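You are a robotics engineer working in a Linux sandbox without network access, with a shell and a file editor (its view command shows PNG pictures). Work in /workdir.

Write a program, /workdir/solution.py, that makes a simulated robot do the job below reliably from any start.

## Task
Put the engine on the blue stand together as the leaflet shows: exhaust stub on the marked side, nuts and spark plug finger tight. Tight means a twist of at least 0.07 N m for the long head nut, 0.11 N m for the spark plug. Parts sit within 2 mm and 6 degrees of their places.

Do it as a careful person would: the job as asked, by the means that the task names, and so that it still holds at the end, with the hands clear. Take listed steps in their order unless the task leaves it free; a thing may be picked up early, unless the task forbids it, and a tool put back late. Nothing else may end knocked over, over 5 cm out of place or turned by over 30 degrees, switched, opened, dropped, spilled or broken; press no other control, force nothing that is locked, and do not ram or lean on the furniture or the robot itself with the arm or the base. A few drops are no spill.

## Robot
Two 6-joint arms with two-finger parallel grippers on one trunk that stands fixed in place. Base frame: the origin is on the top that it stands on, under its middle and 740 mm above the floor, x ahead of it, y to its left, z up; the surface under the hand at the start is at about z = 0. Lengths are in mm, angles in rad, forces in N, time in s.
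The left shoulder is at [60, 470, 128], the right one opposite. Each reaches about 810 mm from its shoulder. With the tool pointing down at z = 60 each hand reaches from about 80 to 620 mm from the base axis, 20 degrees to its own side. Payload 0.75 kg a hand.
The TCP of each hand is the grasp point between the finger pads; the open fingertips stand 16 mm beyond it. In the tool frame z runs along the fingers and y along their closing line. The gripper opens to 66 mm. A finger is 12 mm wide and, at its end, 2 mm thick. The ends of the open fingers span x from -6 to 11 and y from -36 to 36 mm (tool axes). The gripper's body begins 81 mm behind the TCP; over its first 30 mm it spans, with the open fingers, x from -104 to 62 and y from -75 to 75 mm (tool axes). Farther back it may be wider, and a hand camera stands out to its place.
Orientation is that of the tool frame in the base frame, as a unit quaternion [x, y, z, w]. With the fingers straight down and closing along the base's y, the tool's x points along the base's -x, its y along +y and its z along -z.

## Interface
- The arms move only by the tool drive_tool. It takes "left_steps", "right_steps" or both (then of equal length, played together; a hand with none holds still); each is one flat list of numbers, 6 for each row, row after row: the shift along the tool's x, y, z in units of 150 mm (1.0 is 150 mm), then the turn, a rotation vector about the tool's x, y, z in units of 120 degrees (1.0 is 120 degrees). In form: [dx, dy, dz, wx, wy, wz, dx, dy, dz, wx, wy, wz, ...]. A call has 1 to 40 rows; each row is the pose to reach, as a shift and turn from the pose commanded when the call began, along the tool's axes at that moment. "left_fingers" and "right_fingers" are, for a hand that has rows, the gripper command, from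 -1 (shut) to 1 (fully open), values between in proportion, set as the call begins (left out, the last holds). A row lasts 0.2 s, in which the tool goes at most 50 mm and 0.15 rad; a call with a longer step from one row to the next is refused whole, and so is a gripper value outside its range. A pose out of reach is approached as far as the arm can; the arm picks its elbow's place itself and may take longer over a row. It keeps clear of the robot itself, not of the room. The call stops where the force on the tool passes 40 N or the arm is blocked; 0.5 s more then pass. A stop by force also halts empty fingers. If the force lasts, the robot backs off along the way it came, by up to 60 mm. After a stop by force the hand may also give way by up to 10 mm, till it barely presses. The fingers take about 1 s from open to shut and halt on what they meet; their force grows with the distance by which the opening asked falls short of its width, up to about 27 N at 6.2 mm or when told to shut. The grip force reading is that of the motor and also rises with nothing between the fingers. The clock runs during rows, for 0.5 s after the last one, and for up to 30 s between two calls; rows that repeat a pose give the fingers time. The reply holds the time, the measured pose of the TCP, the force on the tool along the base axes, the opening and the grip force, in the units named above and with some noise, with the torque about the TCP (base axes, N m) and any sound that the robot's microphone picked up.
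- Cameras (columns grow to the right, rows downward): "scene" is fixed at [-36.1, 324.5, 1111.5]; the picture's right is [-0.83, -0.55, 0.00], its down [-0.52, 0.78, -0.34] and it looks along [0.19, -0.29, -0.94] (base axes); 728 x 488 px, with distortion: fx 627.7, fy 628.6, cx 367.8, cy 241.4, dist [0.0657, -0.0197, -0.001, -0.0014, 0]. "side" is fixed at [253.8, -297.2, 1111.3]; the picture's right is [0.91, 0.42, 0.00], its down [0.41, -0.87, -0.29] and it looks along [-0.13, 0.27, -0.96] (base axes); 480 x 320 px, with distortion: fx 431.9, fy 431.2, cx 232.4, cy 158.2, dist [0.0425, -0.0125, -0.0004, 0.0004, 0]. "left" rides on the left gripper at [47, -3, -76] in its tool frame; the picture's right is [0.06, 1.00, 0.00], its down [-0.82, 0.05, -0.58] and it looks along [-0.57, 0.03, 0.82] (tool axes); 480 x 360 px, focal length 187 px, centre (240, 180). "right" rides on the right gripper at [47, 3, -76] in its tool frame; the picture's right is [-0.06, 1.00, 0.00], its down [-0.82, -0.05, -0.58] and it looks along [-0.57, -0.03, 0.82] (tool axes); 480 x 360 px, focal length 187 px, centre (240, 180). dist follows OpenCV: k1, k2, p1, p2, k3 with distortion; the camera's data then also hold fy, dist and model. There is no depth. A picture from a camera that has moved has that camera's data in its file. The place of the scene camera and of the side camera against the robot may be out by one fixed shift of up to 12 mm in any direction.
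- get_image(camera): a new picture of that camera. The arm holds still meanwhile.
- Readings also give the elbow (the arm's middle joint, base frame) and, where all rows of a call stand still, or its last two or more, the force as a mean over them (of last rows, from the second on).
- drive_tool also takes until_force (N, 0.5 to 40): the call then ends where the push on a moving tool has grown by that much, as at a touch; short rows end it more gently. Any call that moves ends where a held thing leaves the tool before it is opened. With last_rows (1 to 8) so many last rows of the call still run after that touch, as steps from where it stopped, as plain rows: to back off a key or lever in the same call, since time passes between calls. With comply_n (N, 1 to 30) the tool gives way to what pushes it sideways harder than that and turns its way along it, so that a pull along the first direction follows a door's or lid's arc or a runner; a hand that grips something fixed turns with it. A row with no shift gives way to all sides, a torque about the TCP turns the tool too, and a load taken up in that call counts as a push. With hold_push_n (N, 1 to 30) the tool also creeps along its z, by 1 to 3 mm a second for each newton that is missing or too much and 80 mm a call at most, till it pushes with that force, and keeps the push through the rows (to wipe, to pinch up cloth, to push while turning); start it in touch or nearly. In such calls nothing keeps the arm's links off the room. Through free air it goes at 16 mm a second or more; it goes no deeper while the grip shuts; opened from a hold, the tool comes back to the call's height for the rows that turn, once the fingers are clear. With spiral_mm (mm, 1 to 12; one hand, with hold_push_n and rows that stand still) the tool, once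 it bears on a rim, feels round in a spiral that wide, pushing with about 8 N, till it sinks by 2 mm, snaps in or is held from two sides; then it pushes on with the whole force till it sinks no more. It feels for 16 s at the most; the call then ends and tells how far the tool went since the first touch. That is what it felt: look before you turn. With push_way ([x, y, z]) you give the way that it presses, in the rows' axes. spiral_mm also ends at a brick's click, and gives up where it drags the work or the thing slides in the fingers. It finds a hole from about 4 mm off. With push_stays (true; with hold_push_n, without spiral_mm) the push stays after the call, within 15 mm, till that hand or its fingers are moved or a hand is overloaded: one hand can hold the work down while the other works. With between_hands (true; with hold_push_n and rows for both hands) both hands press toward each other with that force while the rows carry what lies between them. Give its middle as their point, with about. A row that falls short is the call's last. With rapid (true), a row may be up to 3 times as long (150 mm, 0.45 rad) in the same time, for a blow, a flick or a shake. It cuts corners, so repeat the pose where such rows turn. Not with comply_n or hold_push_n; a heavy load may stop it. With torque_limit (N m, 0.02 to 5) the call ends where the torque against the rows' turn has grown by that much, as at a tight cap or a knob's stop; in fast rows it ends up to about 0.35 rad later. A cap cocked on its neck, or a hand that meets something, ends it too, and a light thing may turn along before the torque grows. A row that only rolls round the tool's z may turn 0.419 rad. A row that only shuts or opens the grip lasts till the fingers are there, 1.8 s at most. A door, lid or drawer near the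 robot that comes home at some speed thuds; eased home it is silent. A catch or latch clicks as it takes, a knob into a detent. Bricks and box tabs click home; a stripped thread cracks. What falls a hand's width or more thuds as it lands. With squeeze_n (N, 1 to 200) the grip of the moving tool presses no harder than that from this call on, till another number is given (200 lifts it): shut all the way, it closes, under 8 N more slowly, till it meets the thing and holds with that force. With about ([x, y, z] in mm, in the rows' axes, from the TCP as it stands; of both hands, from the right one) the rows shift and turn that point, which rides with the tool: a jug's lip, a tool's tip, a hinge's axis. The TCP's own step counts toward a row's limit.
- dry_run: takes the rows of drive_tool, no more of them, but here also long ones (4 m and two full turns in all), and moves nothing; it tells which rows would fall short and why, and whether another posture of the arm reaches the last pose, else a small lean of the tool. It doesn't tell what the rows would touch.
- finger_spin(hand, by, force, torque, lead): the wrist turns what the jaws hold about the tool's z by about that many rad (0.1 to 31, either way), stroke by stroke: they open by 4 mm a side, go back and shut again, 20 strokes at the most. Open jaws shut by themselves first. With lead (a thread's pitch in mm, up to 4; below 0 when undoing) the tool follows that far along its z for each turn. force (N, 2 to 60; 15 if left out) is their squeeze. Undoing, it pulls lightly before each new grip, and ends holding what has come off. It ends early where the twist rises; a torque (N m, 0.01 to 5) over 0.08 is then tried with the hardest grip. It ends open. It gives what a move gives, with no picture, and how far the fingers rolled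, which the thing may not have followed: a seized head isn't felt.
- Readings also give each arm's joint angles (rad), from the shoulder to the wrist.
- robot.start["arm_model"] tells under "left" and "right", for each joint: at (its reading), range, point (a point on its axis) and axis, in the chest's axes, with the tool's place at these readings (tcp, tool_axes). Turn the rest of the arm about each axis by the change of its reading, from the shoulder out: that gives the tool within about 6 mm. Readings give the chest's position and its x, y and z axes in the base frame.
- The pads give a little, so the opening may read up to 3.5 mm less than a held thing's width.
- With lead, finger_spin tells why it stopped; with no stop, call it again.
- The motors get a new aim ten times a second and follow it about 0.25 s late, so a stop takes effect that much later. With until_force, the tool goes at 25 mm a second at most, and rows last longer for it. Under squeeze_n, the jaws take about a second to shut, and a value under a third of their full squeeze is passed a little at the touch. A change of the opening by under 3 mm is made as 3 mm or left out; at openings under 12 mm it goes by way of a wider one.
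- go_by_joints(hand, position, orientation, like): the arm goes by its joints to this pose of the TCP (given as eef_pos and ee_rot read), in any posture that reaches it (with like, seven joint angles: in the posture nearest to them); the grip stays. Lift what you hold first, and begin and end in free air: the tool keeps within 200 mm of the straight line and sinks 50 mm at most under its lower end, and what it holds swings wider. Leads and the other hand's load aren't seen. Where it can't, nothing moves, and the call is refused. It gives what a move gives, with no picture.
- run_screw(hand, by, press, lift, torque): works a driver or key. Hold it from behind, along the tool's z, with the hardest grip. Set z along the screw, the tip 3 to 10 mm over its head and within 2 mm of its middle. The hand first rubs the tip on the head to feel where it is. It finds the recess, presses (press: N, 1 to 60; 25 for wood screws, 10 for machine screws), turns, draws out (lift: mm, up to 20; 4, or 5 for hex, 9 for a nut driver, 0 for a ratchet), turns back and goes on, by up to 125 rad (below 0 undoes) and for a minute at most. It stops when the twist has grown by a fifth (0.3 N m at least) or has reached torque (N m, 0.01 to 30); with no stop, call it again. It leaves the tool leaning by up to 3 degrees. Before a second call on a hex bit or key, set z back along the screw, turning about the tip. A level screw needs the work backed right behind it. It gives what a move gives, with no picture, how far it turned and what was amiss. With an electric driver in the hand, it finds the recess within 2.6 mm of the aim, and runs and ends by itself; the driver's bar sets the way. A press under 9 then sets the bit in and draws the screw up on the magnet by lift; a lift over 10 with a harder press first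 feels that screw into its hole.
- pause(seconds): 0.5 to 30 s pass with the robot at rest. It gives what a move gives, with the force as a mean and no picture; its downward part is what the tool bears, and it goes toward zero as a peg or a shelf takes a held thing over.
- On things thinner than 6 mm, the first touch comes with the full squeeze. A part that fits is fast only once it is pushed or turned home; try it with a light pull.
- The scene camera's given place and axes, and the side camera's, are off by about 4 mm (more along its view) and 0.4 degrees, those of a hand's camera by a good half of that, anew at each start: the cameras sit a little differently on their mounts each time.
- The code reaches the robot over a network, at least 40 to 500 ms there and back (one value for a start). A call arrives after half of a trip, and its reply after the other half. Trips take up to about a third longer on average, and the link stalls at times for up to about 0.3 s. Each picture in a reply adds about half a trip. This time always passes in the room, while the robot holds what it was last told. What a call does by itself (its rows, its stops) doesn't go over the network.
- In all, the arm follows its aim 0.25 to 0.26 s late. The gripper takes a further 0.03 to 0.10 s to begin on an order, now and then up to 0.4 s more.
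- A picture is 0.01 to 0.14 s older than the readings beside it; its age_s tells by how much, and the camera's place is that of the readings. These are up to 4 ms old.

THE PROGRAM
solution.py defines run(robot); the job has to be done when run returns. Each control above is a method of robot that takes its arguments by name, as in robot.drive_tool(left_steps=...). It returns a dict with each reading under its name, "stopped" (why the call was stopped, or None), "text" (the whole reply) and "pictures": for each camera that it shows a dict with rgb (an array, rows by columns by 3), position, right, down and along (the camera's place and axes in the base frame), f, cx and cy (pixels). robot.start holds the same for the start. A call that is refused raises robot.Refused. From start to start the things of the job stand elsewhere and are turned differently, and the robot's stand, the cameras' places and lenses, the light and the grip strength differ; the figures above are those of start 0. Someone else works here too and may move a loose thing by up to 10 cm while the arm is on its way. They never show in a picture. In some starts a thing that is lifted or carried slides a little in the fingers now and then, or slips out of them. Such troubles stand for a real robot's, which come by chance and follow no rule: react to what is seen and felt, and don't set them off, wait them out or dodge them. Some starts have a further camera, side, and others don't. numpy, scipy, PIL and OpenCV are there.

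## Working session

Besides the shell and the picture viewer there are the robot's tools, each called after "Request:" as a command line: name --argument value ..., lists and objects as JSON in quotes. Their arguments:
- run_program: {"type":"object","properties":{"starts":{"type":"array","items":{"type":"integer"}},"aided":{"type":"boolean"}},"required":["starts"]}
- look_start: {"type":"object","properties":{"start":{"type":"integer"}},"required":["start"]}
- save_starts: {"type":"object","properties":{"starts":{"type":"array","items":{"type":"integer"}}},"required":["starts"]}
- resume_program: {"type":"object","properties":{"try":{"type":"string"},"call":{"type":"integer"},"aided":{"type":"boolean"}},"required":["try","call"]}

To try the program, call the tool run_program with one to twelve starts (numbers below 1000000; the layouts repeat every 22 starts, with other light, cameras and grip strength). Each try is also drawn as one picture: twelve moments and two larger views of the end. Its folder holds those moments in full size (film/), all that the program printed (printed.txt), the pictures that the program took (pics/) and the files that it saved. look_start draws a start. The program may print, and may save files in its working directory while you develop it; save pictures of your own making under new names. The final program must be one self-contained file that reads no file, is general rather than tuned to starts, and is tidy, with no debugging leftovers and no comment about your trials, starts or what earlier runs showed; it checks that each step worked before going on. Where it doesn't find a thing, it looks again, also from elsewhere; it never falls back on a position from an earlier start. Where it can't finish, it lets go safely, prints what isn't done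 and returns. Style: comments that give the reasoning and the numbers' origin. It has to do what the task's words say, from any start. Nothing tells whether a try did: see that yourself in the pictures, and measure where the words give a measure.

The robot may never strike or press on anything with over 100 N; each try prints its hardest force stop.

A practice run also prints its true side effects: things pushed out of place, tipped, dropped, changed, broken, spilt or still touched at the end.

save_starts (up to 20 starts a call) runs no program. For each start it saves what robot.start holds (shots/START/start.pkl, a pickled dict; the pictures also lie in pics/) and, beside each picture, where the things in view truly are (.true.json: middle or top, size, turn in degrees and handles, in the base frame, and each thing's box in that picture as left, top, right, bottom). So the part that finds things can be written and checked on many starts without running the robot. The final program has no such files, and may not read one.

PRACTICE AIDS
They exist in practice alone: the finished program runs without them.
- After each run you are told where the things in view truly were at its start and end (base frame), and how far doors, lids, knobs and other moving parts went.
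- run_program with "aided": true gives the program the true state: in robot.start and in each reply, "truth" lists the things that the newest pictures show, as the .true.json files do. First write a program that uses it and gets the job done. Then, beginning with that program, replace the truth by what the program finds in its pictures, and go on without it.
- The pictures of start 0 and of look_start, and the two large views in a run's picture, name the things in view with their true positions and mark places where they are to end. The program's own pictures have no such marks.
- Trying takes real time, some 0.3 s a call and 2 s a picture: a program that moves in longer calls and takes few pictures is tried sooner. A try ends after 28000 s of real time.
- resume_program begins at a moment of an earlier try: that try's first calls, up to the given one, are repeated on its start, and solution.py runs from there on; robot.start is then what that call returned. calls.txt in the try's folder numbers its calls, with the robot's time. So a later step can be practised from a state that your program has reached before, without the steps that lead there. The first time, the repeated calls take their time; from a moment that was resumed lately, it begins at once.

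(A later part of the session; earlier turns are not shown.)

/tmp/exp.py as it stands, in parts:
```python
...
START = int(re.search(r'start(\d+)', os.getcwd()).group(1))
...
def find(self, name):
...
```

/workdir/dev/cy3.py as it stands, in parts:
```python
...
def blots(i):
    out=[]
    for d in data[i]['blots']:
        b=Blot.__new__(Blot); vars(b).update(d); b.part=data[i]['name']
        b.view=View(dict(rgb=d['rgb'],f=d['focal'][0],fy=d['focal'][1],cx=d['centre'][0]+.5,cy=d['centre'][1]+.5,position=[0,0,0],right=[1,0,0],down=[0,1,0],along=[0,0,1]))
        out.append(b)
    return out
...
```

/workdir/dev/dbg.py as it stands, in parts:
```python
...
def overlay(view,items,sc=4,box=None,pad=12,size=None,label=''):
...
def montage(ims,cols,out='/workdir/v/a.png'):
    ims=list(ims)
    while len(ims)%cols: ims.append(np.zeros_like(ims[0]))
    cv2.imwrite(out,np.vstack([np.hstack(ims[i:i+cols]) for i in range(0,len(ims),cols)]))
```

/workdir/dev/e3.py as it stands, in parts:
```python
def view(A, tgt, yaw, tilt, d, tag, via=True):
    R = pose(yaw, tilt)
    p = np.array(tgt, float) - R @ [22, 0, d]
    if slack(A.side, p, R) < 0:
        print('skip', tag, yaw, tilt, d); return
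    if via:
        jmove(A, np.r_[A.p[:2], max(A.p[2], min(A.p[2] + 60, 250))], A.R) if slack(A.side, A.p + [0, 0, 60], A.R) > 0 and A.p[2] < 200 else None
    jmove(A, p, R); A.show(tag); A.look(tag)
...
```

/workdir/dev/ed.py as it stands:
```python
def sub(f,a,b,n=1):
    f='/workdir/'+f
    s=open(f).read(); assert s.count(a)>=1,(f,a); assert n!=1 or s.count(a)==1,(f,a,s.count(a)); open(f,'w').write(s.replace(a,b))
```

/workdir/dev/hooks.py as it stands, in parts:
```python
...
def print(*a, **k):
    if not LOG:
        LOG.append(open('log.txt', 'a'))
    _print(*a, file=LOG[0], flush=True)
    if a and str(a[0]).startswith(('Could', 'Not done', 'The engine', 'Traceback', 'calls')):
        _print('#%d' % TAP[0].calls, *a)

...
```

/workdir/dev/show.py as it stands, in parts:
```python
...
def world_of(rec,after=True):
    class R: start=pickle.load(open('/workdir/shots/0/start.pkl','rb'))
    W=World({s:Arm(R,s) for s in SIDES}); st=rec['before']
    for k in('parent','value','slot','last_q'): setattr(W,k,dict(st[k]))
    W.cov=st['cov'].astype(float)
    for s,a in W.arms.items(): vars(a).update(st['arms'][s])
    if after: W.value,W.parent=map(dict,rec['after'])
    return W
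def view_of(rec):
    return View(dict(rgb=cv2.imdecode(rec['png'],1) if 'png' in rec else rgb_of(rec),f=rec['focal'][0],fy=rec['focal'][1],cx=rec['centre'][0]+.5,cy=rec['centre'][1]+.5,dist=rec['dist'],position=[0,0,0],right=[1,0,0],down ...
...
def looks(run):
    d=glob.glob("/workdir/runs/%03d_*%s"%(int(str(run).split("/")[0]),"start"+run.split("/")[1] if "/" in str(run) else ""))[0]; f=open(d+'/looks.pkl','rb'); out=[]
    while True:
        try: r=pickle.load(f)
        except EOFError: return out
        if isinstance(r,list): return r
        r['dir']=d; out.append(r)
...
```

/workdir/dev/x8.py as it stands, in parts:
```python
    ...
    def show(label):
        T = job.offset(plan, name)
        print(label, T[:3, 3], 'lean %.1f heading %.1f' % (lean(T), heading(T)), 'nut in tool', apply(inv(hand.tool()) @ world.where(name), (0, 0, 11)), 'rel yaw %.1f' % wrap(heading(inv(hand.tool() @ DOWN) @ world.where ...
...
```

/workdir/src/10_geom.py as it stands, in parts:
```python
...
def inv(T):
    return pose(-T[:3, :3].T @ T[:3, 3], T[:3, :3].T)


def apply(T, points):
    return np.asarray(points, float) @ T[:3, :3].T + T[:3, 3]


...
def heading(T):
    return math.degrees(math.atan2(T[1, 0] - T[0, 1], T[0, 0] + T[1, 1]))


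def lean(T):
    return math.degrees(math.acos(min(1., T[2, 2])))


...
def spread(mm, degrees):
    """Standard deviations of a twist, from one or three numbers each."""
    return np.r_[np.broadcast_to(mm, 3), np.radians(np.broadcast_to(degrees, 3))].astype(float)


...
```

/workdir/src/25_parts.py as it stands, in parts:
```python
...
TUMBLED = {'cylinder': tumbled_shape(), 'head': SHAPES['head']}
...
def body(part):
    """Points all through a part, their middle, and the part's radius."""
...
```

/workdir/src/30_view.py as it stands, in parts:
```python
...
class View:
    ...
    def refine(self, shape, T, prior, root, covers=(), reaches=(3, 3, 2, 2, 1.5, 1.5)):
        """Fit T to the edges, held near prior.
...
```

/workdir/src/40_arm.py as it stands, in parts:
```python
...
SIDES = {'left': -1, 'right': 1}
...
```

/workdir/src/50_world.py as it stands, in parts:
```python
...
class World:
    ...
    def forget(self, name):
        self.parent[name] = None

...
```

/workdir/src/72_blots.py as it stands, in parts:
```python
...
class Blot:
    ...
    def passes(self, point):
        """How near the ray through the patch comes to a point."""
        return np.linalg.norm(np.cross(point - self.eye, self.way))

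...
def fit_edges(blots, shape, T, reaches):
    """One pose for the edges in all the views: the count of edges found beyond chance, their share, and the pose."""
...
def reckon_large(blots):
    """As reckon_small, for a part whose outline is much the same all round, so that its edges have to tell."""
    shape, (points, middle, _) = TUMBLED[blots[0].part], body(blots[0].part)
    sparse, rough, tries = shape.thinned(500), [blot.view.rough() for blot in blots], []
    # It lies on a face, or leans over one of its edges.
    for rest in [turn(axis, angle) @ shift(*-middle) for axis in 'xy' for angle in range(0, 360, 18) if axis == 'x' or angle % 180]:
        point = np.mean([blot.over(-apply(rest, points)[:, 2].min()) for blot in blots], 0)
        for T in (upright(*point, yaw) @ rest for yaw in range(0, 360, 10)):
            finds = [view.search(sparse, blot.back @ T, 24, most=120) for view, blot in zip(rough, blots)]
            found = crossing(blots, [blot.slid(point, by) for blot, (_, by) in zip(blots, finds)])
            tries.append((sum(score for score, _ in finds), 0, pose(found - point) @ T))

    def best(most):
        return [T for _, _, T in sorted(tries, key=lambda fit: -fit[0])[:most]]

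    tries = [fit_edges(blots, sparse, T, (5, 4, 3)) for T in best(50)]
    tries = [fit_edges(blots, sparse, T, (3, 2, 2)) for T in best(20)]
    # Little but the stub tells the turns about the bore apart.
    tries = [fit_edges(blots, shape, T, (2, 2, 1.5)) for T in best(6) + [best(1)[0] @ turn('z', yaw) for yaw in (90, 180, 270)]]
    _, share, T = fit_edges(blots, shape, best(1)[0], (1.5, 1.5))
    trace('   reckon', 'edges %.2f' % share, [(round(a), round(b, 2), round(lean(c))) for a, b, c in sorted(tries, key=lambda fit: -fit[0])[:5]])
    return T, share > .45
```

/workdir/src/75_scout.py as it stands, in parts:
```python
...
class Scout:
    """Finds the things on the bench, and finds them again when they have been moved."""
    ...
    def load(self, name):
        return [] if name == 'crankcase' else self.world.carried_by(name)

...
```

View /workdir/v/a.png

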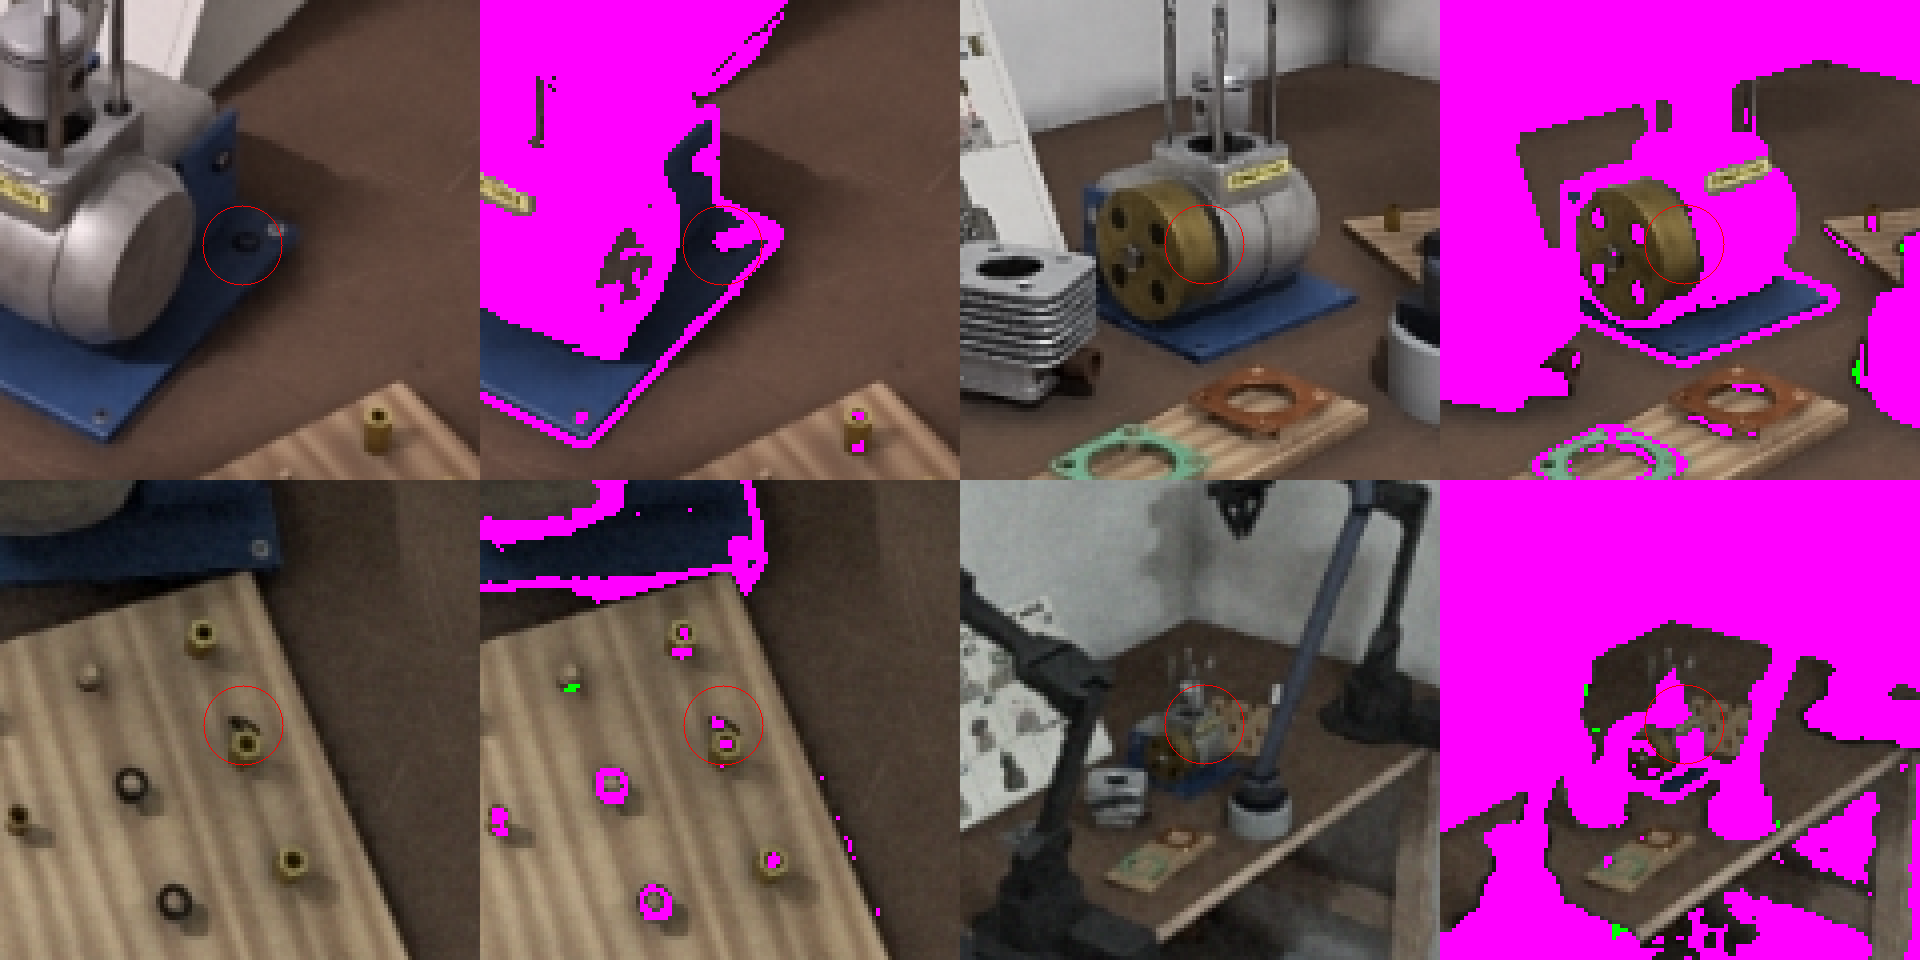

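```bash
cd /workdir; for s in 205 209 212; do echo == $s; grep -n -E "Could not|reckon|inspect|blot|chaos|spot|found|plan|taken" runs/038_start$s/log.txt | cut -c1-200 | head -44; done
```

```text
== 205
1:   spot crankcase scene camera 0.67 [211.  24. 120.] 0
2:   spot board scene camera 0.66 [ 142. -230.   -0.] -85
3:   spot rest scene camera 0.84 [ 98. 202.  -0.] -90
4:   spot cylinder scene camera 0.86 [245. 226.   1.] -58
5:   spot head scene camera 0.79 [258. 358.   0.] -82
6:   spot leaflet left camera 0.76 [435. 248.   1.] -86
57:plan cylinder left crankcase [ 0.    0.   -9.75] lean 0 drop 0.0 merit 3.40 slant 20 20 (0, 33, 78)
68:== taken cylinder pinch 25.9 [229.67 217.89  38.98] lean 0 truth ([228.0, 218.0, 39.0], 'tilt', 0, 'yaw', -57.0, 'z', [0.0, 78.0], 'back', 0) call 32
73:== chaos drop cylinder ('cylinder', 0.8) [228.62 109.32 250.88]
77:Could not put on a cylinder: the cylinder is not where it was.
88:   blot cylinder scene camera [-0.59 86.86  0.  ]
93:   inspect cylinder [-0.59 86.86  0.  ] 0 False False
94:== inspected cylinder False [-0.59 86.86  0.  ] ([335.0, 443.0, 39.0], 'tilt', 180, 'yaw', 0.0, 'z', [0.0, 78.0], 'back', 0) call 48
95:   blot cylinder scene camera [ -5.84 -97.36   0.  ]
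102:   inspect cylinder [ -5.84 -97.36   0.  ] 0 False False
103:== inspected cylinder False [ -5.84 -97.36   0.  ] ([335.0, 443.0, 39.0], 'tilt', 180, 'yaw', 0.0, 'z', [0.0, 78.0], 'back', 0) call 58
104:   blot cylinder scene camera [329.16 478.04   0.  ]
111:   reckon edges 0.37 [(122, np.float64(0.37), 176), (97, np.float64(0.36), 176), (37, np.float64(0.32), 2), (-12, np.float64(0.29), 22), (-15, np.float64(0.29), 15)]
112:   inspect cylinder [329.16 478.04   0.  ] 3 False (array([336.18, 445.94,  42.31]), 175.66538690078067)
113:== inspected cylinder False [329.16 478.04   0.  ] ([335.0, 443.0, 39.0], 'tilt', 180, 'yaw', 0.0, 'z', [0.0, 78.0], 'back', 0) call 66
114:   blot cylinder side camera [315.3  471.47   0.  ]
129:   blot cylinder left camera [308.3  399.56   0.  ]
136:   reckon edges 0.35 [(62, np.float64(0.35), 12), (55, np.float64(0.34), 12), (49, np.float64(0.33), 168), (14, np.float64(0.3), 71), (12, np.float64(0.3), 4)]
137:   inspect cylinder [308.3  399.56   0.  ] 3 False (array([330.55, 442.75,  24.26]), 10.778551885707682)
138:== inspected cylinder False [308.3  399.56   0.  ] ([335.0, 443.0, 39.0], 'tilt', 180, 'yaw', 0.0, 'z', [0.0, 78.0], 'back', 0) call 89
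159:   spot cylinder scene camera 0.53 [332. 434.  -1.] -90
160:   spot cylinder side camera 0.46 [323. 453.   0.] -88
162:   spot cylinder left camera 0.48 [334. 438.  -3.] 0
164:   spot cylinder left camera 0.51 [335. 438.  -4.] 0
167:   spot cylinder right camera 0.37 [ 98. 101.   1.] -179
170:   spot cylinder left camera 0.43 [ 99. 250.   2.] -67
173:   spot cylinder right camera 0.32 [ 172. -282.    2.] -84
176:   spot cylinder left camera 0.54 [335. 436.  -5.] -90
179:   spot cylinder right camera 0.2 [277.   5.  -0.] -179
181:   spot cylinder right camera 0.27 [238. 258.  -1.] -175
183:== not found cylinder ([335.0, 443.0, 39.0], 'tilt', 180, 'yaw', 0.0, 'z', [0.0, 78.0], 'back', 0) call 135
184:Could not find the cylinder: the cylinder is not where it was.
== 209
1:   spot crankcase scene camera 0.75 [207.  28. 118.] 0
2:   spot board scene camera 0.65 [ 173. -181.   -8.] -108
3:   spot rest scene camera 0.86 [ 87. 250.  -3.] -112
4:   spot cylinder scene camera 0.9 [288. 267.  -2.] -88
5:   spot head scene camera 0.74 [228. 410.  -1.] -88
6:   spot leaflet left camera 0.75 [488. 305.  -1.] -91
60:plan cylinder left crankcase [ 0.    0.   -9.75] lean 0 drop 0.0 merit 3.42 slant 20 20 (0, 33, 78)
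77:== taken cylinder pinch 25.6 [274.93 259.    39.12] lean 0 truth ([276.0, 259.0, 39.0], 'tilt', 0, 'yaw', -86.0, 'z', [0.0, 79.0], 'back', 0) call 40
82:== chaos drop cylinder ('cylinder', 0.55) [277.67 202.3  242.1 ]
86:Could not put on a cylinder: the cylinder is not where it was.
97:   blot cylinder side camera [414.16 -20.44   0.  ]
103:   inspect cylinder [414.16 -20.44   0.  ] 0 False False
104:== inspected cylinder False [414.16 -20.44   0.  ] ([343.0, 532.0, 35.0], 'tilt', 90, 'yaw', -86.0, 'z', [0.0, 70.0], 'back', 0) call 56
131:   spot cylinder scene camera 0.44 [ 74. 185.   0.] -21
132:   spot cylinder side camera 0.38 [ 56. 348.  -0.] -111
134:   spot cylinder left camera 0.46 [107. 296.  -2.] -22
137:   spot cylinder right camera 0.46 [ 79. 142.  -2.] -22
140:   spot cylinder left camera 0.42 [ 79. 199.   1.] -22
143:   spot cylinder right camera 0.35 [182. -43.   0.] 0
146:   spot cylinder left camera 0.35 [410. 356.  -0.] 176
149:   spot cylinder right camera 0.29 [263.   9.   0.] -87
151:== not found cylinder ([343.0, 532.0, 35.0], 'tilt', 90, 'yaw', -86.0, 'z', [0.0, 70.0], 'back', 0) call 109
152:Could not find the cylinder: the cylinder is not where it was.
== 212
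1:   spot crankcase scene camera 0.71 [190. -39. 119.] 0
2:   spot board scene camera 0.69 [ 130. -239.   -1.] -124
3:   spot rest scene camera 0.88 [ 40. 191.  -2.] -110
4:   spot cylinder scene camera 0.83 [199. 121.  -0.] -114
5:   spot head scene camera 0.78 [178. 246.  -0.] -89
6:   spot leaflet left camera 0.66 [505. 160.  -0.] -87
59:plan cylinder right crankcase [ 0.    0.   -9.75] lean 0 drop 0.0 merit 3.19 slant 20 20 (0, 33, 78)
88:== taken cylinder pinch 25.5 [199.52 133.15  39.7 ] lean 0 truth ([205.0, 135.0, 39.0], 'tilt', 0, 'yaw', -116.0, 'z', [0.0, 79.0], 'back', 0) call 51
93:== chaos drop cylinder ('cylinder', 0.65) [207.36  64.94 232.51]
97:Could not put on a cylinder: the cylinder is not where it was.
108:   blot cylinder scene camera [114.94 283.13   0.  ]
115:   reckon edges 0.35 [(83, np.float64(0.35), 57), (52, np.float64(0.33), 70), (42, np.float64(0.32), 57), (40, np.float64(0.33), 87), (14, np.float64(0.31), 72)]
116:   inspect cylinder [114.94 283.13   0.  ] 3 False (array([114.02, 254.97,  55.31]), 56.655156479083004)
117:== inspected cylinder False [114.94 283.13   0.  ] ([120.0, 258.0, 57.0], 'tilt', 63, 'yaw', 70.0, 'z', [-13.0, 126.0], 'back', 0) call 68
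118:   blot cylinder side camera [218.29 121.68   0.  ]
123:   inspect cylinder [218.29 121.68   0.  ] 0 False False
124:== inspected cylinder False [218.29 121.68   0.  ] ([120.0, 258.0, 57.0], 'tilt', 63, 'yaw', 70.0, 'z', [-13.0, 126.0], 'back', 0) call 72
133:   blot cylinder left camera [111.5 317.6   0. ]
144:   reckon edges 0.32 [(70, np.float64(0.36), 73), (66, np.float64(0.37), 72), (57, np.float64(0.35), 73), (52, np.float64(0.33), 72), (45, np.float64(0.34), 73)]
145:   inspect cylinder [111.5 317.6   0. ] 3 False (array([104.9 , 257.24,  40.96]), 72.57966116007957)
146:== inspected cylinder False [111.5 317.6   0. ] ([120.0, 258.0, 57.0], 'tilt', 63, 'yaw', 70.0, 'z', [-13.0, 126.0], 'back', 0) call 92
159:   blot cylinder left camera [111.36 260.55   0.  ]
166:   reckon edges 0.39 [(119, np.float64(0.39), 71), (93, np.float64(0.36), 71), (61, np.float64(0.34), 73), (51, np.float64(0.37), 105), (5, np.float64(0.3), 90)]
167:   inspect cylinder [111.36 260.55   0.  ] 3 False (array([102.89, 249.33,  50.7 ]), 72.1064720702319)
168:== inspected cylinder False [111.36 260.55   0.  ] ([120.0, 258.0, 57.0], 'tilt', 63, 'yaw', 70.0, 'z', [-13.0, 126.0], 'back', 0) call 113
187:   spot cylinder scene camera 0.53 [ 22. 147.  -1.] -19
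188:   spot cylinder side camera 0.37 [-44. 246.   0.] -110
190:   spot cylinder left camera 0.43 [ 77. 250.  -1.] -20
193:   spot cylinder right camera 0.42 [ 51. 104.  -0.] -19
196:   spot cylinder left camera 0.41 [ 64. 205.  -0.] -18
199:   spot cylinder right camera 0.32 [ 138. -184.    0.] -34
202:   spot cylinder left camera 0.2 [194.  66.   1.] -1
205:   spot cylinder right camera 0.27 [267. -50.   0.] -178
207:   spot cylinder right camera 0.3 [164. 169.   0.] -26
209:== not found cylinder ([120.0, 258.0, 57.0], 'tilt', 63, 'yaw', 70.0, 'z', [-13.0, 126.0], 'back', 0) call 157
210:Could not find the cylinder: the cylinder is not where it was.
```

```bash
cd /workdir/dev; sed -n 104,113p ../runs/038_start205/log.txt | cut -c1-150; sed -n 129,137p ../runs/038_start205/log.txt | cut -c1-150; cat cy6.py; BOX='(0,0,480,360)' SZ=640 RAW=only python3 show.py 38/205 61 62 63 64 65 66 83 84 85 86 87 88 89
```

```text
   blot cylinder scene camera [329.16 478.04   0.  ]
   #60 t178 l n30 by [180.25 533.19 -55.42] miss [-0.65 -1.09  0.22] dq [ 0.32 -0.04 -0.04 -0.08  0.24  0.24] F [ 1.6 -0.7  2.1]
   #61 see l crankcase 0.00 moved [0. 0. 0. 0. 0. 0.]
   #62 t182 l n12 by [58.38 44.51 -4.8 ] miss [ 0.62 -0.41  0.5 ] dq [ 0.05 -0.24  0.12  0.09 -0.37  0.05] F [-3.4 -1.6 -2.3]
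   #63 see l crankcase 0.00 moved [0. 0. 0. 0. 0. 0.]
   #65 t190 l n23 by [-62.11  18.71 -10.27] miss [-0.69  0.19 -0.23] dq [-0.07 -0.23  0.18 -0.1  -0.16  0.02] F [2.3 1.2 0.8]
   #66 see l crankcase 0.00 moved [0. 0. 0. 0. 0. 0.]
   reckon edges 0.37 [(122, np.float64(0.37), 176), (97, np.float64(0.36), 176), (37, np.float64(0.32), 2), (-12, np.float64(0.29), 22), (-15, np.floa
   inspect cylinder [329.16 478.04   0.  ] 3 False (array([336.18, 445.94,  42.31]), 175.66538690078067)
== inspected cylinder False [329.16 478.04   0.  ] ([335.0, 443.0, 39.0], 'tilt', 180, 'yaw', 0.0, 'z', [0.0, 78.0], 'back', 0) call 66
   blot cylinder left camera [308.3  399.56   0.  ]
   #83 t262 l n5 by [ 36.7  -47.08  -7.07] miss [-0.6  -0.52 -0.03] dq [ 0.21 -0.07  0.07 -0.07  0.02 -0.1 ] F [1.8 0.  0.6]
   #84 see l crankcase 0.95 moved [-0.18  0.19 -0.27  0.04  0.02 -0.01]
   #86 t269 l n22 by [-27.69  63.7  -18.05] miss [ 0.39 -0.6   0.05] dq [ 0.42 -0.1  -0.02 -0.2  -0.26  0.35] F [2.6 0.3 1. ]
   #87 see l crankcase 0.82 moved [ 0.43 -0.4   0.98 -0.11 -0.01  0.03]
   #88 t274 l n13 by [-35.24 -61.96   1.3 ] miss [-0.36  0.16  0.3 ] dq [-0.63  0.15 -0.27  0.7   0.2  -0.67] F [ 1.1 -0.1  1.9]
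   #89 see l crankcase 0.00 moved [0. 0. 0. 0. 0. 0.]
   reckon edges 0.35 [(62, np.float64(0.35), 12), (55, np.float64(0.34), 12), (49, np.float64(0.33), 168), (14, np.float64(0.3), 71), (12, np.float64(
   inspect cylinder [308.3  399.56   0.  ] 3 False (array([330.55, 442.75,  24.26]), 10.778551885707682)
from cy3 import *
for i in [k for k in data if k%2==int(sys.argv[1])]:
    B=blots(i); part=data[i]['name']; t0=time.time(); T,ok=reckon_large(B)
    print(i,part,len(B),'truth',data[i]['p'],data[i]['tilt'],ok,(apply(T,body(part)[1])-data[i]['p']).round(1),'lean %.0f'%lean(T),'%.0fs'%(time.time()-t0),flush=True)
```

View /workdir/v/a.png

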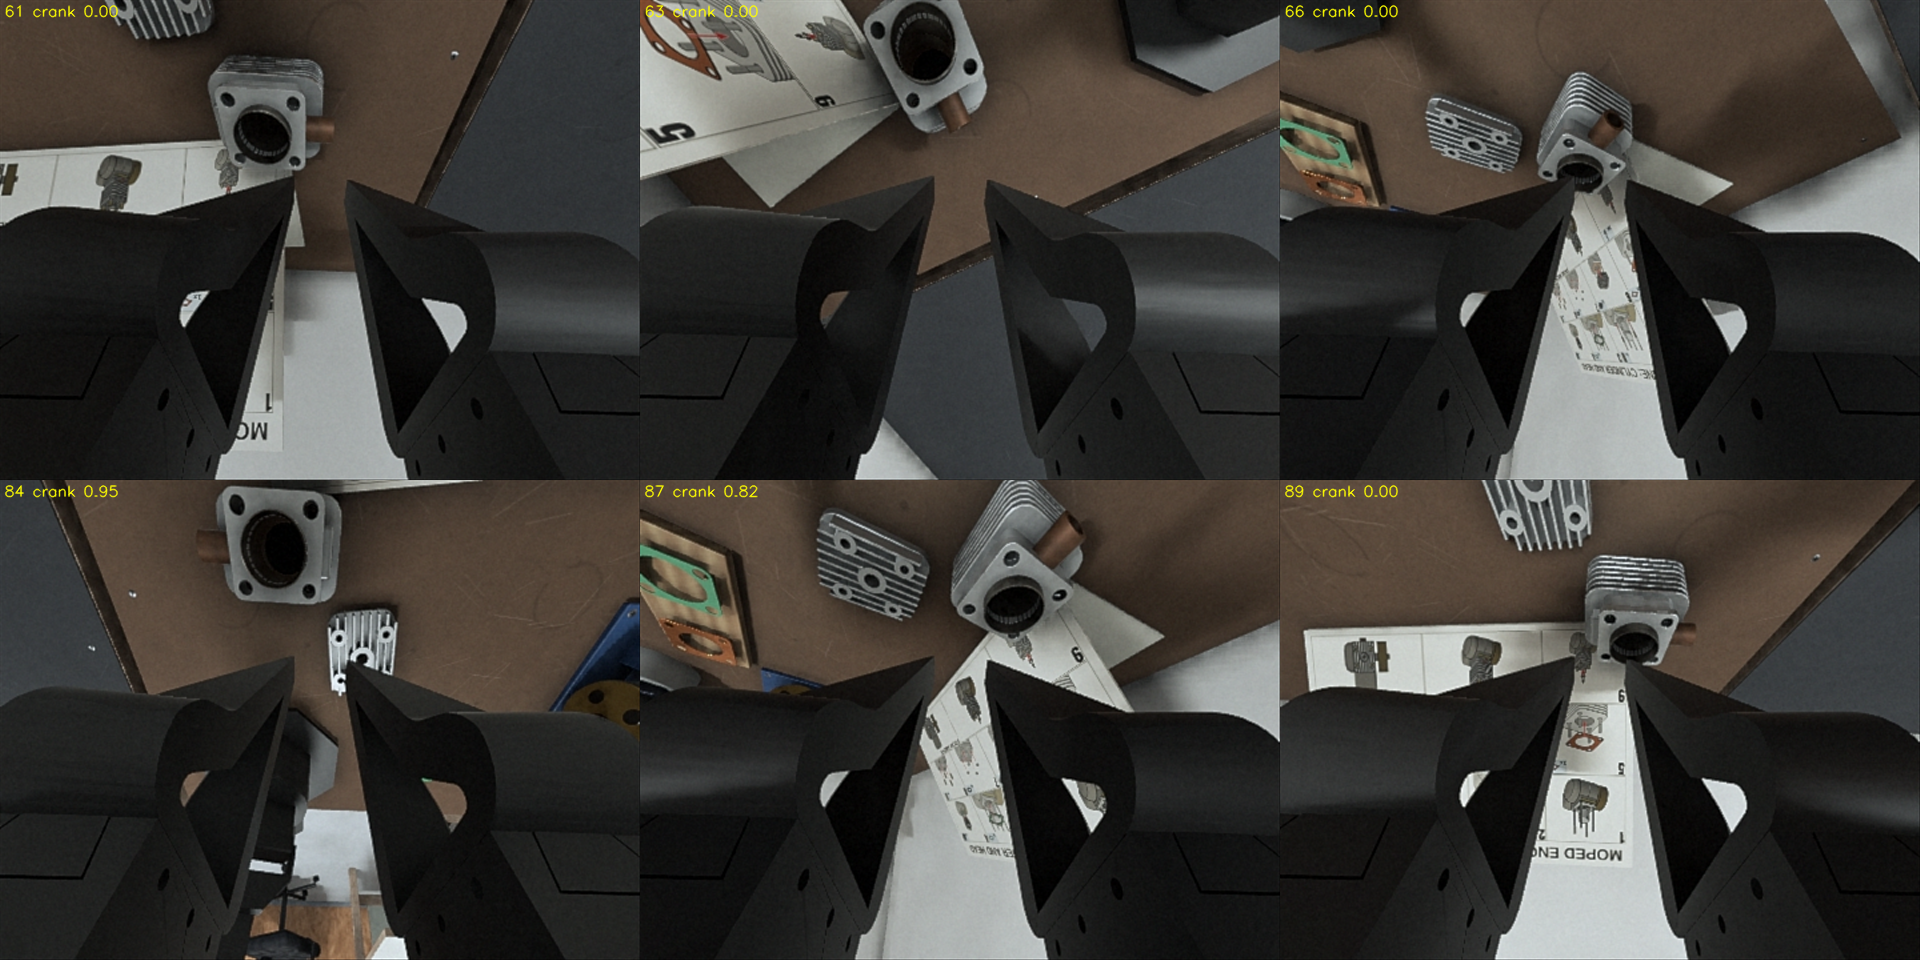

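```bash
cd /workdir/dev; cat cy3.py | head -40; cat > cy7.py <<'EOF'
"""cy7.py RUN/START name spot calls... : replay reckon_large"""
from show import *
import types,time
import show
show.trace=print
G=load(); G['trace']=print; globals().update(G)
def blots_of(run,name,spot,calls):
    out=[]
    for rec in looks(run):
        if rec['call'] in calls and rec['camera'].split()[0] in SIDES:
            W=world_of(rec); v=view_of(rec); c=rec['camera']; W.forget(name)
            v.__class__=View
            B=Scout.blots(types.SimpleNamespace(world=W),name,c,v)
            b=min(B,key=lambda b:b.passes(spot),default=None)
            if b and b.passes(spot)<body(name)[2]+20: out.append(b)
    return out
if __name__=='__main__':
    run,name,spot=sys.argv[1],sys.argv[2],np.array(eval(sys.argv[3]),float); B=blots_of(run,name,spot,list(map(int,sys.argv[4:])))
    print([(b.spot.round(),round(b.area,2)) for b in B]); t=time.time()
    T,ok=reckon_large(B); print(apply(T,body(name)[1]).round(1),lean(T),heading(T),ok,time.time()-t)
    ims=[]
    for b in B:
        S=TUMBLED[name]; T2,sh,_=b.view.refine(S,b.back@T,b.back@T,np.diag(1/spread(4,5)),b.covers,(3,2,2,1.5,1.5))
        im=overlay(b.view,[(S,b.back@T,b.covers)],size=620,label='%.2f'%sh); ims.append(im)
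    montage(ims,3)
EOF
python3 cy7.py 38/205 cylinder '(329,478,0)' 61 63 66
```

```text
from dbg import *
globals().update(load())
import pickle,copy,time,sys
data=pickle.load(open('/tmp/cy_data.pkl','rb'))
def blots(i):
    out=[]
    for d in data[i]['blots']:
        b=Blot.__new__(Blot); vars(b).update(d); b.part=data[i]['name']
        b.view=View(dict(rgb=d['rgb'],f=d['focal'][0],fy=d['focal'][1],cx=d['centre'][0]+.5,cy=d['centre'][1]+.5,position=[0,0,0],right=[1,0,0],down=[0,1,0],along=[0,0,1]))
        out.append(b)
    return out
def tumbled_shape(thick=3.,first=33.):
    s=cylinder_shape()
    pitch=(78-thick-first)/6
    for k in range(7):
        s.outline(35,46,14.5,first+pitch*k,sign=1,weight=.3)
        if k<6: s.outline(35,46,14.5,first+pitch*k+thick,sign=-1,weight=.3)
    s.outline(33,33,8,SPIGOT,weight=.5)
    s.outline(33,33,8,SPIGOT+6,weight=.5)
    s.rod(0,0,23,0,SPIGOT,solid=False)
    s.circle(0,0,SPIGOT,23,sign=1)
    s.join(stub_shape(),STUB)
    return s
FULL={'cylinder':tumbled_shape(),'head':SHAPES['head']}
def joint(B,shape,T,rounds=((5,4,3),(3,2,2),(2,1.5,1.5))):
    for reaches in rounds:
        root=np.diag(1/spread(4,5))
        fits=[b.view.refine(shape,b.back@T,b.back@T,root,b.covers,reaches) for b in B]
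        T=T@twist(np.linalg.solve(sum(f[2]-.9*root@root for f in fits),sum(f[2]@untwist(inv(b.back@T)@f[0]) for f,b in zip(fits,B))))
    root=np.diag(1/spread(1,.7))
    sh=[b.view.refine(shape,b.back@T,b.back@T,root,b.covers,(2,1.5))[1] for b in B]
    N=[b.view.sight(shape,b.back@T,b.covers)[4].sum() for b in B]
    return T,np.array(sh),np.array(N)
def crossing0(B,ways=None):
    across=[np.eye(3)-.998*np.outer(w,w) for w in ways or [b.way for b in B]]
    return across
def hypo(B,part):
    shape=FULL[part]; _,middle,radius=body(part)
    across=crossing(B); point=np.linalg.solve(sum(across),sum(A@b.spot for A,b in zip(across,B)))
    sparse=Shape().join(shape); sparse.edges=shape.edges[::1+len(shape.edges)//500]
[(array([321., 455.,   0.]), np.float64(0.92)), (array([311., 445.,   0.]), np.float64(0.86)), (array([321., 457.,   0.]), np.float64(0.74))]
   reckon edges 0.37 [(122, np.float64(0.37), 176), (97, np.float64(0.36), 176), (37, np.float64(0.32), 2), (-12, np.float64(0.29), 22), (-15, np.float64(0.29), 15)]
[336.2 445.9  42.3] 175.66538690078067 5.524785553318382 False 24.706217050552368
```

View /workdir/v/a.png

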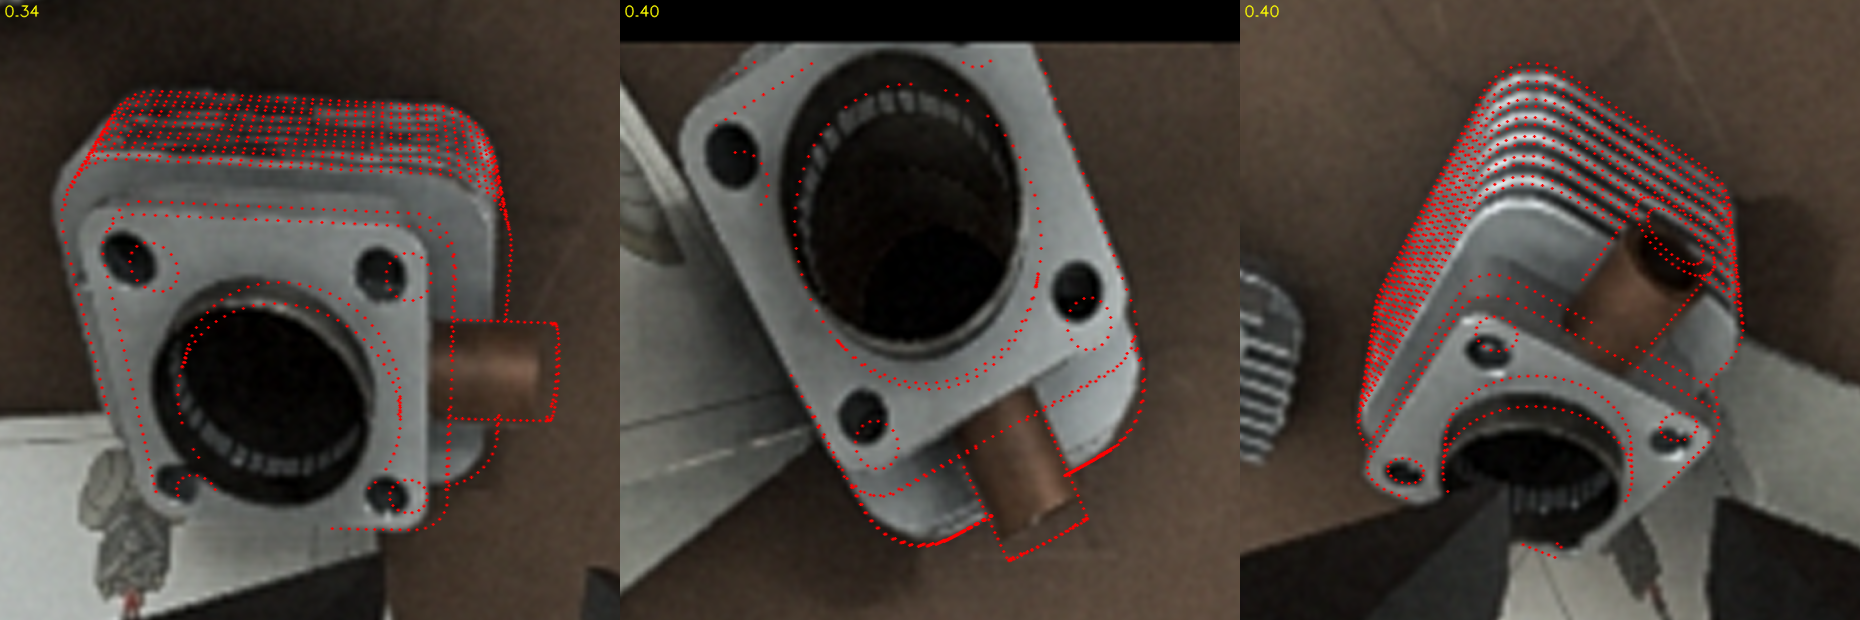

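```bash
cd /workdir; ls -la /tmp/cy_data.pkl; cp src/72_blots.py /tmp/72_old.py; cat > /tmp/e1.py <<'EOF'
from ed import sub
sub('src/72_blots.py', """    # Little but the stub tells the turns about the bore apart.
""", """    # The fins hold a fit that is a few millimetres off, so each view searches round the best ones once more.
    near = np.diag(spread(4, 4) ** 2)
    tries += [fit_edges(blots, sparse, inv(blot.back) @ blot.view.find(sparse, blot.back @ T, near, blot.covers)[0], (3, 2, 2))
              for T in best(5) for blot in blots]
    # Little but the stub tells the turns about the bore apart.
""")
EOF
PYTHONPATH=dev python3 /tmp/e1.py; sed -n '108,168p' runs/038_start212/log.txt | grep "see l\|see r\|blot" | cut -c1-80; cd dev; (python3 cy7.py 38/205 cylinder '(329,478,0)' 61 63 66 & python3 cy7.py 38/205 cylinder '(308,400,0)' 84 87 89; wait)
```

```text
-rw-r--r-- 1 agent agent 53082536 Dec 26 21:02 /tmp/cy_data.pkl
   blot cylinder scene camera [114.94 283.13   0.  ]
   #64 see l crankcase 0.94 moved [-0.56 -0.56  1.01 -0.14  0.06 -0.01]
   #66 see l crankcase 0.67 moved [ 0.74  0.53 -0.86  0.11 -0.04  0.06]
   #68 see l crankcase 0.72 moved [-0.31  0.48 -0.39  0.09  0.02 -0.03]
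   blot cylinder side camera [218.29 121.68   0.  ]
   #70 see l crankcase 0.76 moved [-0.3   0.41 -0.58  0.09  0.02 -0.06]
   #72 see l crankcase 0.76 moved [ 0.29  0.5  -0.59  0.08 -0.09 -0.  ]
   #74 see l crankcase 0.71 moved [-0.42  0.01  0.19 -0.01  0.05 -0.04]
   #76 see l crankcase 0.75 moved [ 0.38 -0.09 -0.12 -0.01 -0.02  0.04]
   #78 see l crankcase 0.75 moved [-0.36  0.39 -0.1   0.06  0.01 -0.03]
   #80 see l crankcase 0.74 moved [ 0.02 -0.39  0.43 -0.09 -0.03 -0.03]
   blot cylinder left camera [111.5 317.6   0. ]
   #82 see l crankcase 0.00 moved [0. 0. 0. 0. 0. 0.]
   #84 see l crankcase 0.00 moved [0. 0. 0. 0. 0. 0.]
   #86 see l crankcase 0.80 moved [ 0.15  0.79 -1.43  0.18  0.01  0.01]
   #89 see l crankcase 0.73 moved [-0.52  1.39 -3.52  0.39  0.06 -0.04]
   #92 see l crankcase 0.00 moved [0. 0. 0. 0. 0. 0.]
   #96 see r crankcase 0.60 moved [ 0.28  0.43  0.21  0.08  0.08 -0.05]
   #98 see r crankcase 0.52 moved [ 0.73  0.46 -0.19 -0.01 -0.04 -0.12]
   #102 see l crankcase 0.00 moved [0. 0. 0. 0. 0. 0.]
   #104 see l crankcase 0.00 moved [0. 0. 0. 0. 0. 0.]
   #106 see l crankcase 0.59 moved [ 0.67  0.04  0.23 -0.02 -0.06  0.06]
   blot cylinder left camera [111.36 260.55   0.  ]
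   #108 see l crankcase 0.91 moved [-0.49  0.29 -0.67  0.08  0.06 -0.04]
   #110 see l crankcase 0.65 moved [ 1.83  1.06 -2.6   0.22  0.03  0.19]
   #113 see l crankcase 0.00 moved [0. 0. 0. 0. 0. 0.]
[(array([317., 470.,   0.]), np.float64(0.97)), (array([320., 457.,   0.]), np.float64(0.7)), (array([328., 468.,   0.]), np.float64(1.06))]
   reckon edges 0.65 [(429, np.float64(0.56), 177), (375, np.float64(0.51), 179), (321, np.float64(0.48), 176), (202, np.float64(0.41), 176), (165, np.float64(0.43), 3)]
[336.8 443.4  39.8] 178.23477878735292 -23.544857690493124 True 41.89194059371948
[(array([321., 455.,   0.]), np.float64(0.92)), (array([311., 445.,   0.]), np.float64(0.86)), (array([321., 457.,   0.]), np.float64(0.74))]
   reckon edges 0.65 [(630, np.float64(0.65), 180), (629, np.float64(0.65), 180), (629, np.float64(0.65), 180), (617, np.float64(0.64), 179), (613, np.float64(0.63), 179)]
[336.4 442.9  41.6] 179.5484696504266 179.8417571814972 True 41.8668532371521
```

```bash
cd /workdir/dev; grep -n "def heading" -A4 ../src/10_geom.py; sed -i 's/lean(T),heading(T),ok/lean(T),T[:3,0].round(2),T[:3,2].round(2),ok/' cy7.py; (python3 cy7.py 38/212 cylinder '(115,283,0)' 64 66 68; cp ../v/a.png ../v/b.png) & (sleep 8; python3 cy7.py 38/212 cylinder '(111,260,0)' 108 110 113; sleep 3; cp ../v/a.png ../v/c.png); wait;  python3 -c "
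import cv2,numpy as np
cv2.imwrite('/workdir/v/a.png',np.vstack([cv2.imread('/workdir/v/b.png'),cv2.imread('/workdir/v/c.png')]))"
```

```text
61:def heading(T):
62-    return math.degrees(math.atan2(T[1, 0] - T[0, 1], T[0, 0] + T[1, 1]))
63-
64-
65-def lean(T):
[(array([105., 230.,   0.]), np.float64(1.32)), (array([116., 196.,   0.]), np.float64(1.34)), (array([109., 256.,   0.]), np.float64(1.13))]
   reckon edges 0.70 [(468, np.float64(0.63), 64), (424, np.float64(0.55), 63), (205, np.float64(0.41), 63), (144, np.float64(0.41), 63), (140, np.float64(0.38), 60)]
[114.5 256.1  57.2] 63.483313214042845 [0.33 0.91 0.23] [ 0.8  -0.4   0.45] True 44.02871894836426
[(array([115., 242.,   0.]), np.float64(1.02)), (array([124., 172.,   0.]), np.float64(2.21)), (array([109., 217.,   0.]), np.float64(1.36))]
   reckon edges 0.39 [(119, np.float64(0.39), 71), (103, np.float64(0.38), 68), (93, np.float64(0.36), 71), (73, np.float64(0.38), 106), (70, np.float64(0.36), 73)]
[102.9 249.3  50.7] 72.1064720702319 [0.38 0.92 0.03] [ 0.88 -0.37  0.31] False 44.98386740684509
```

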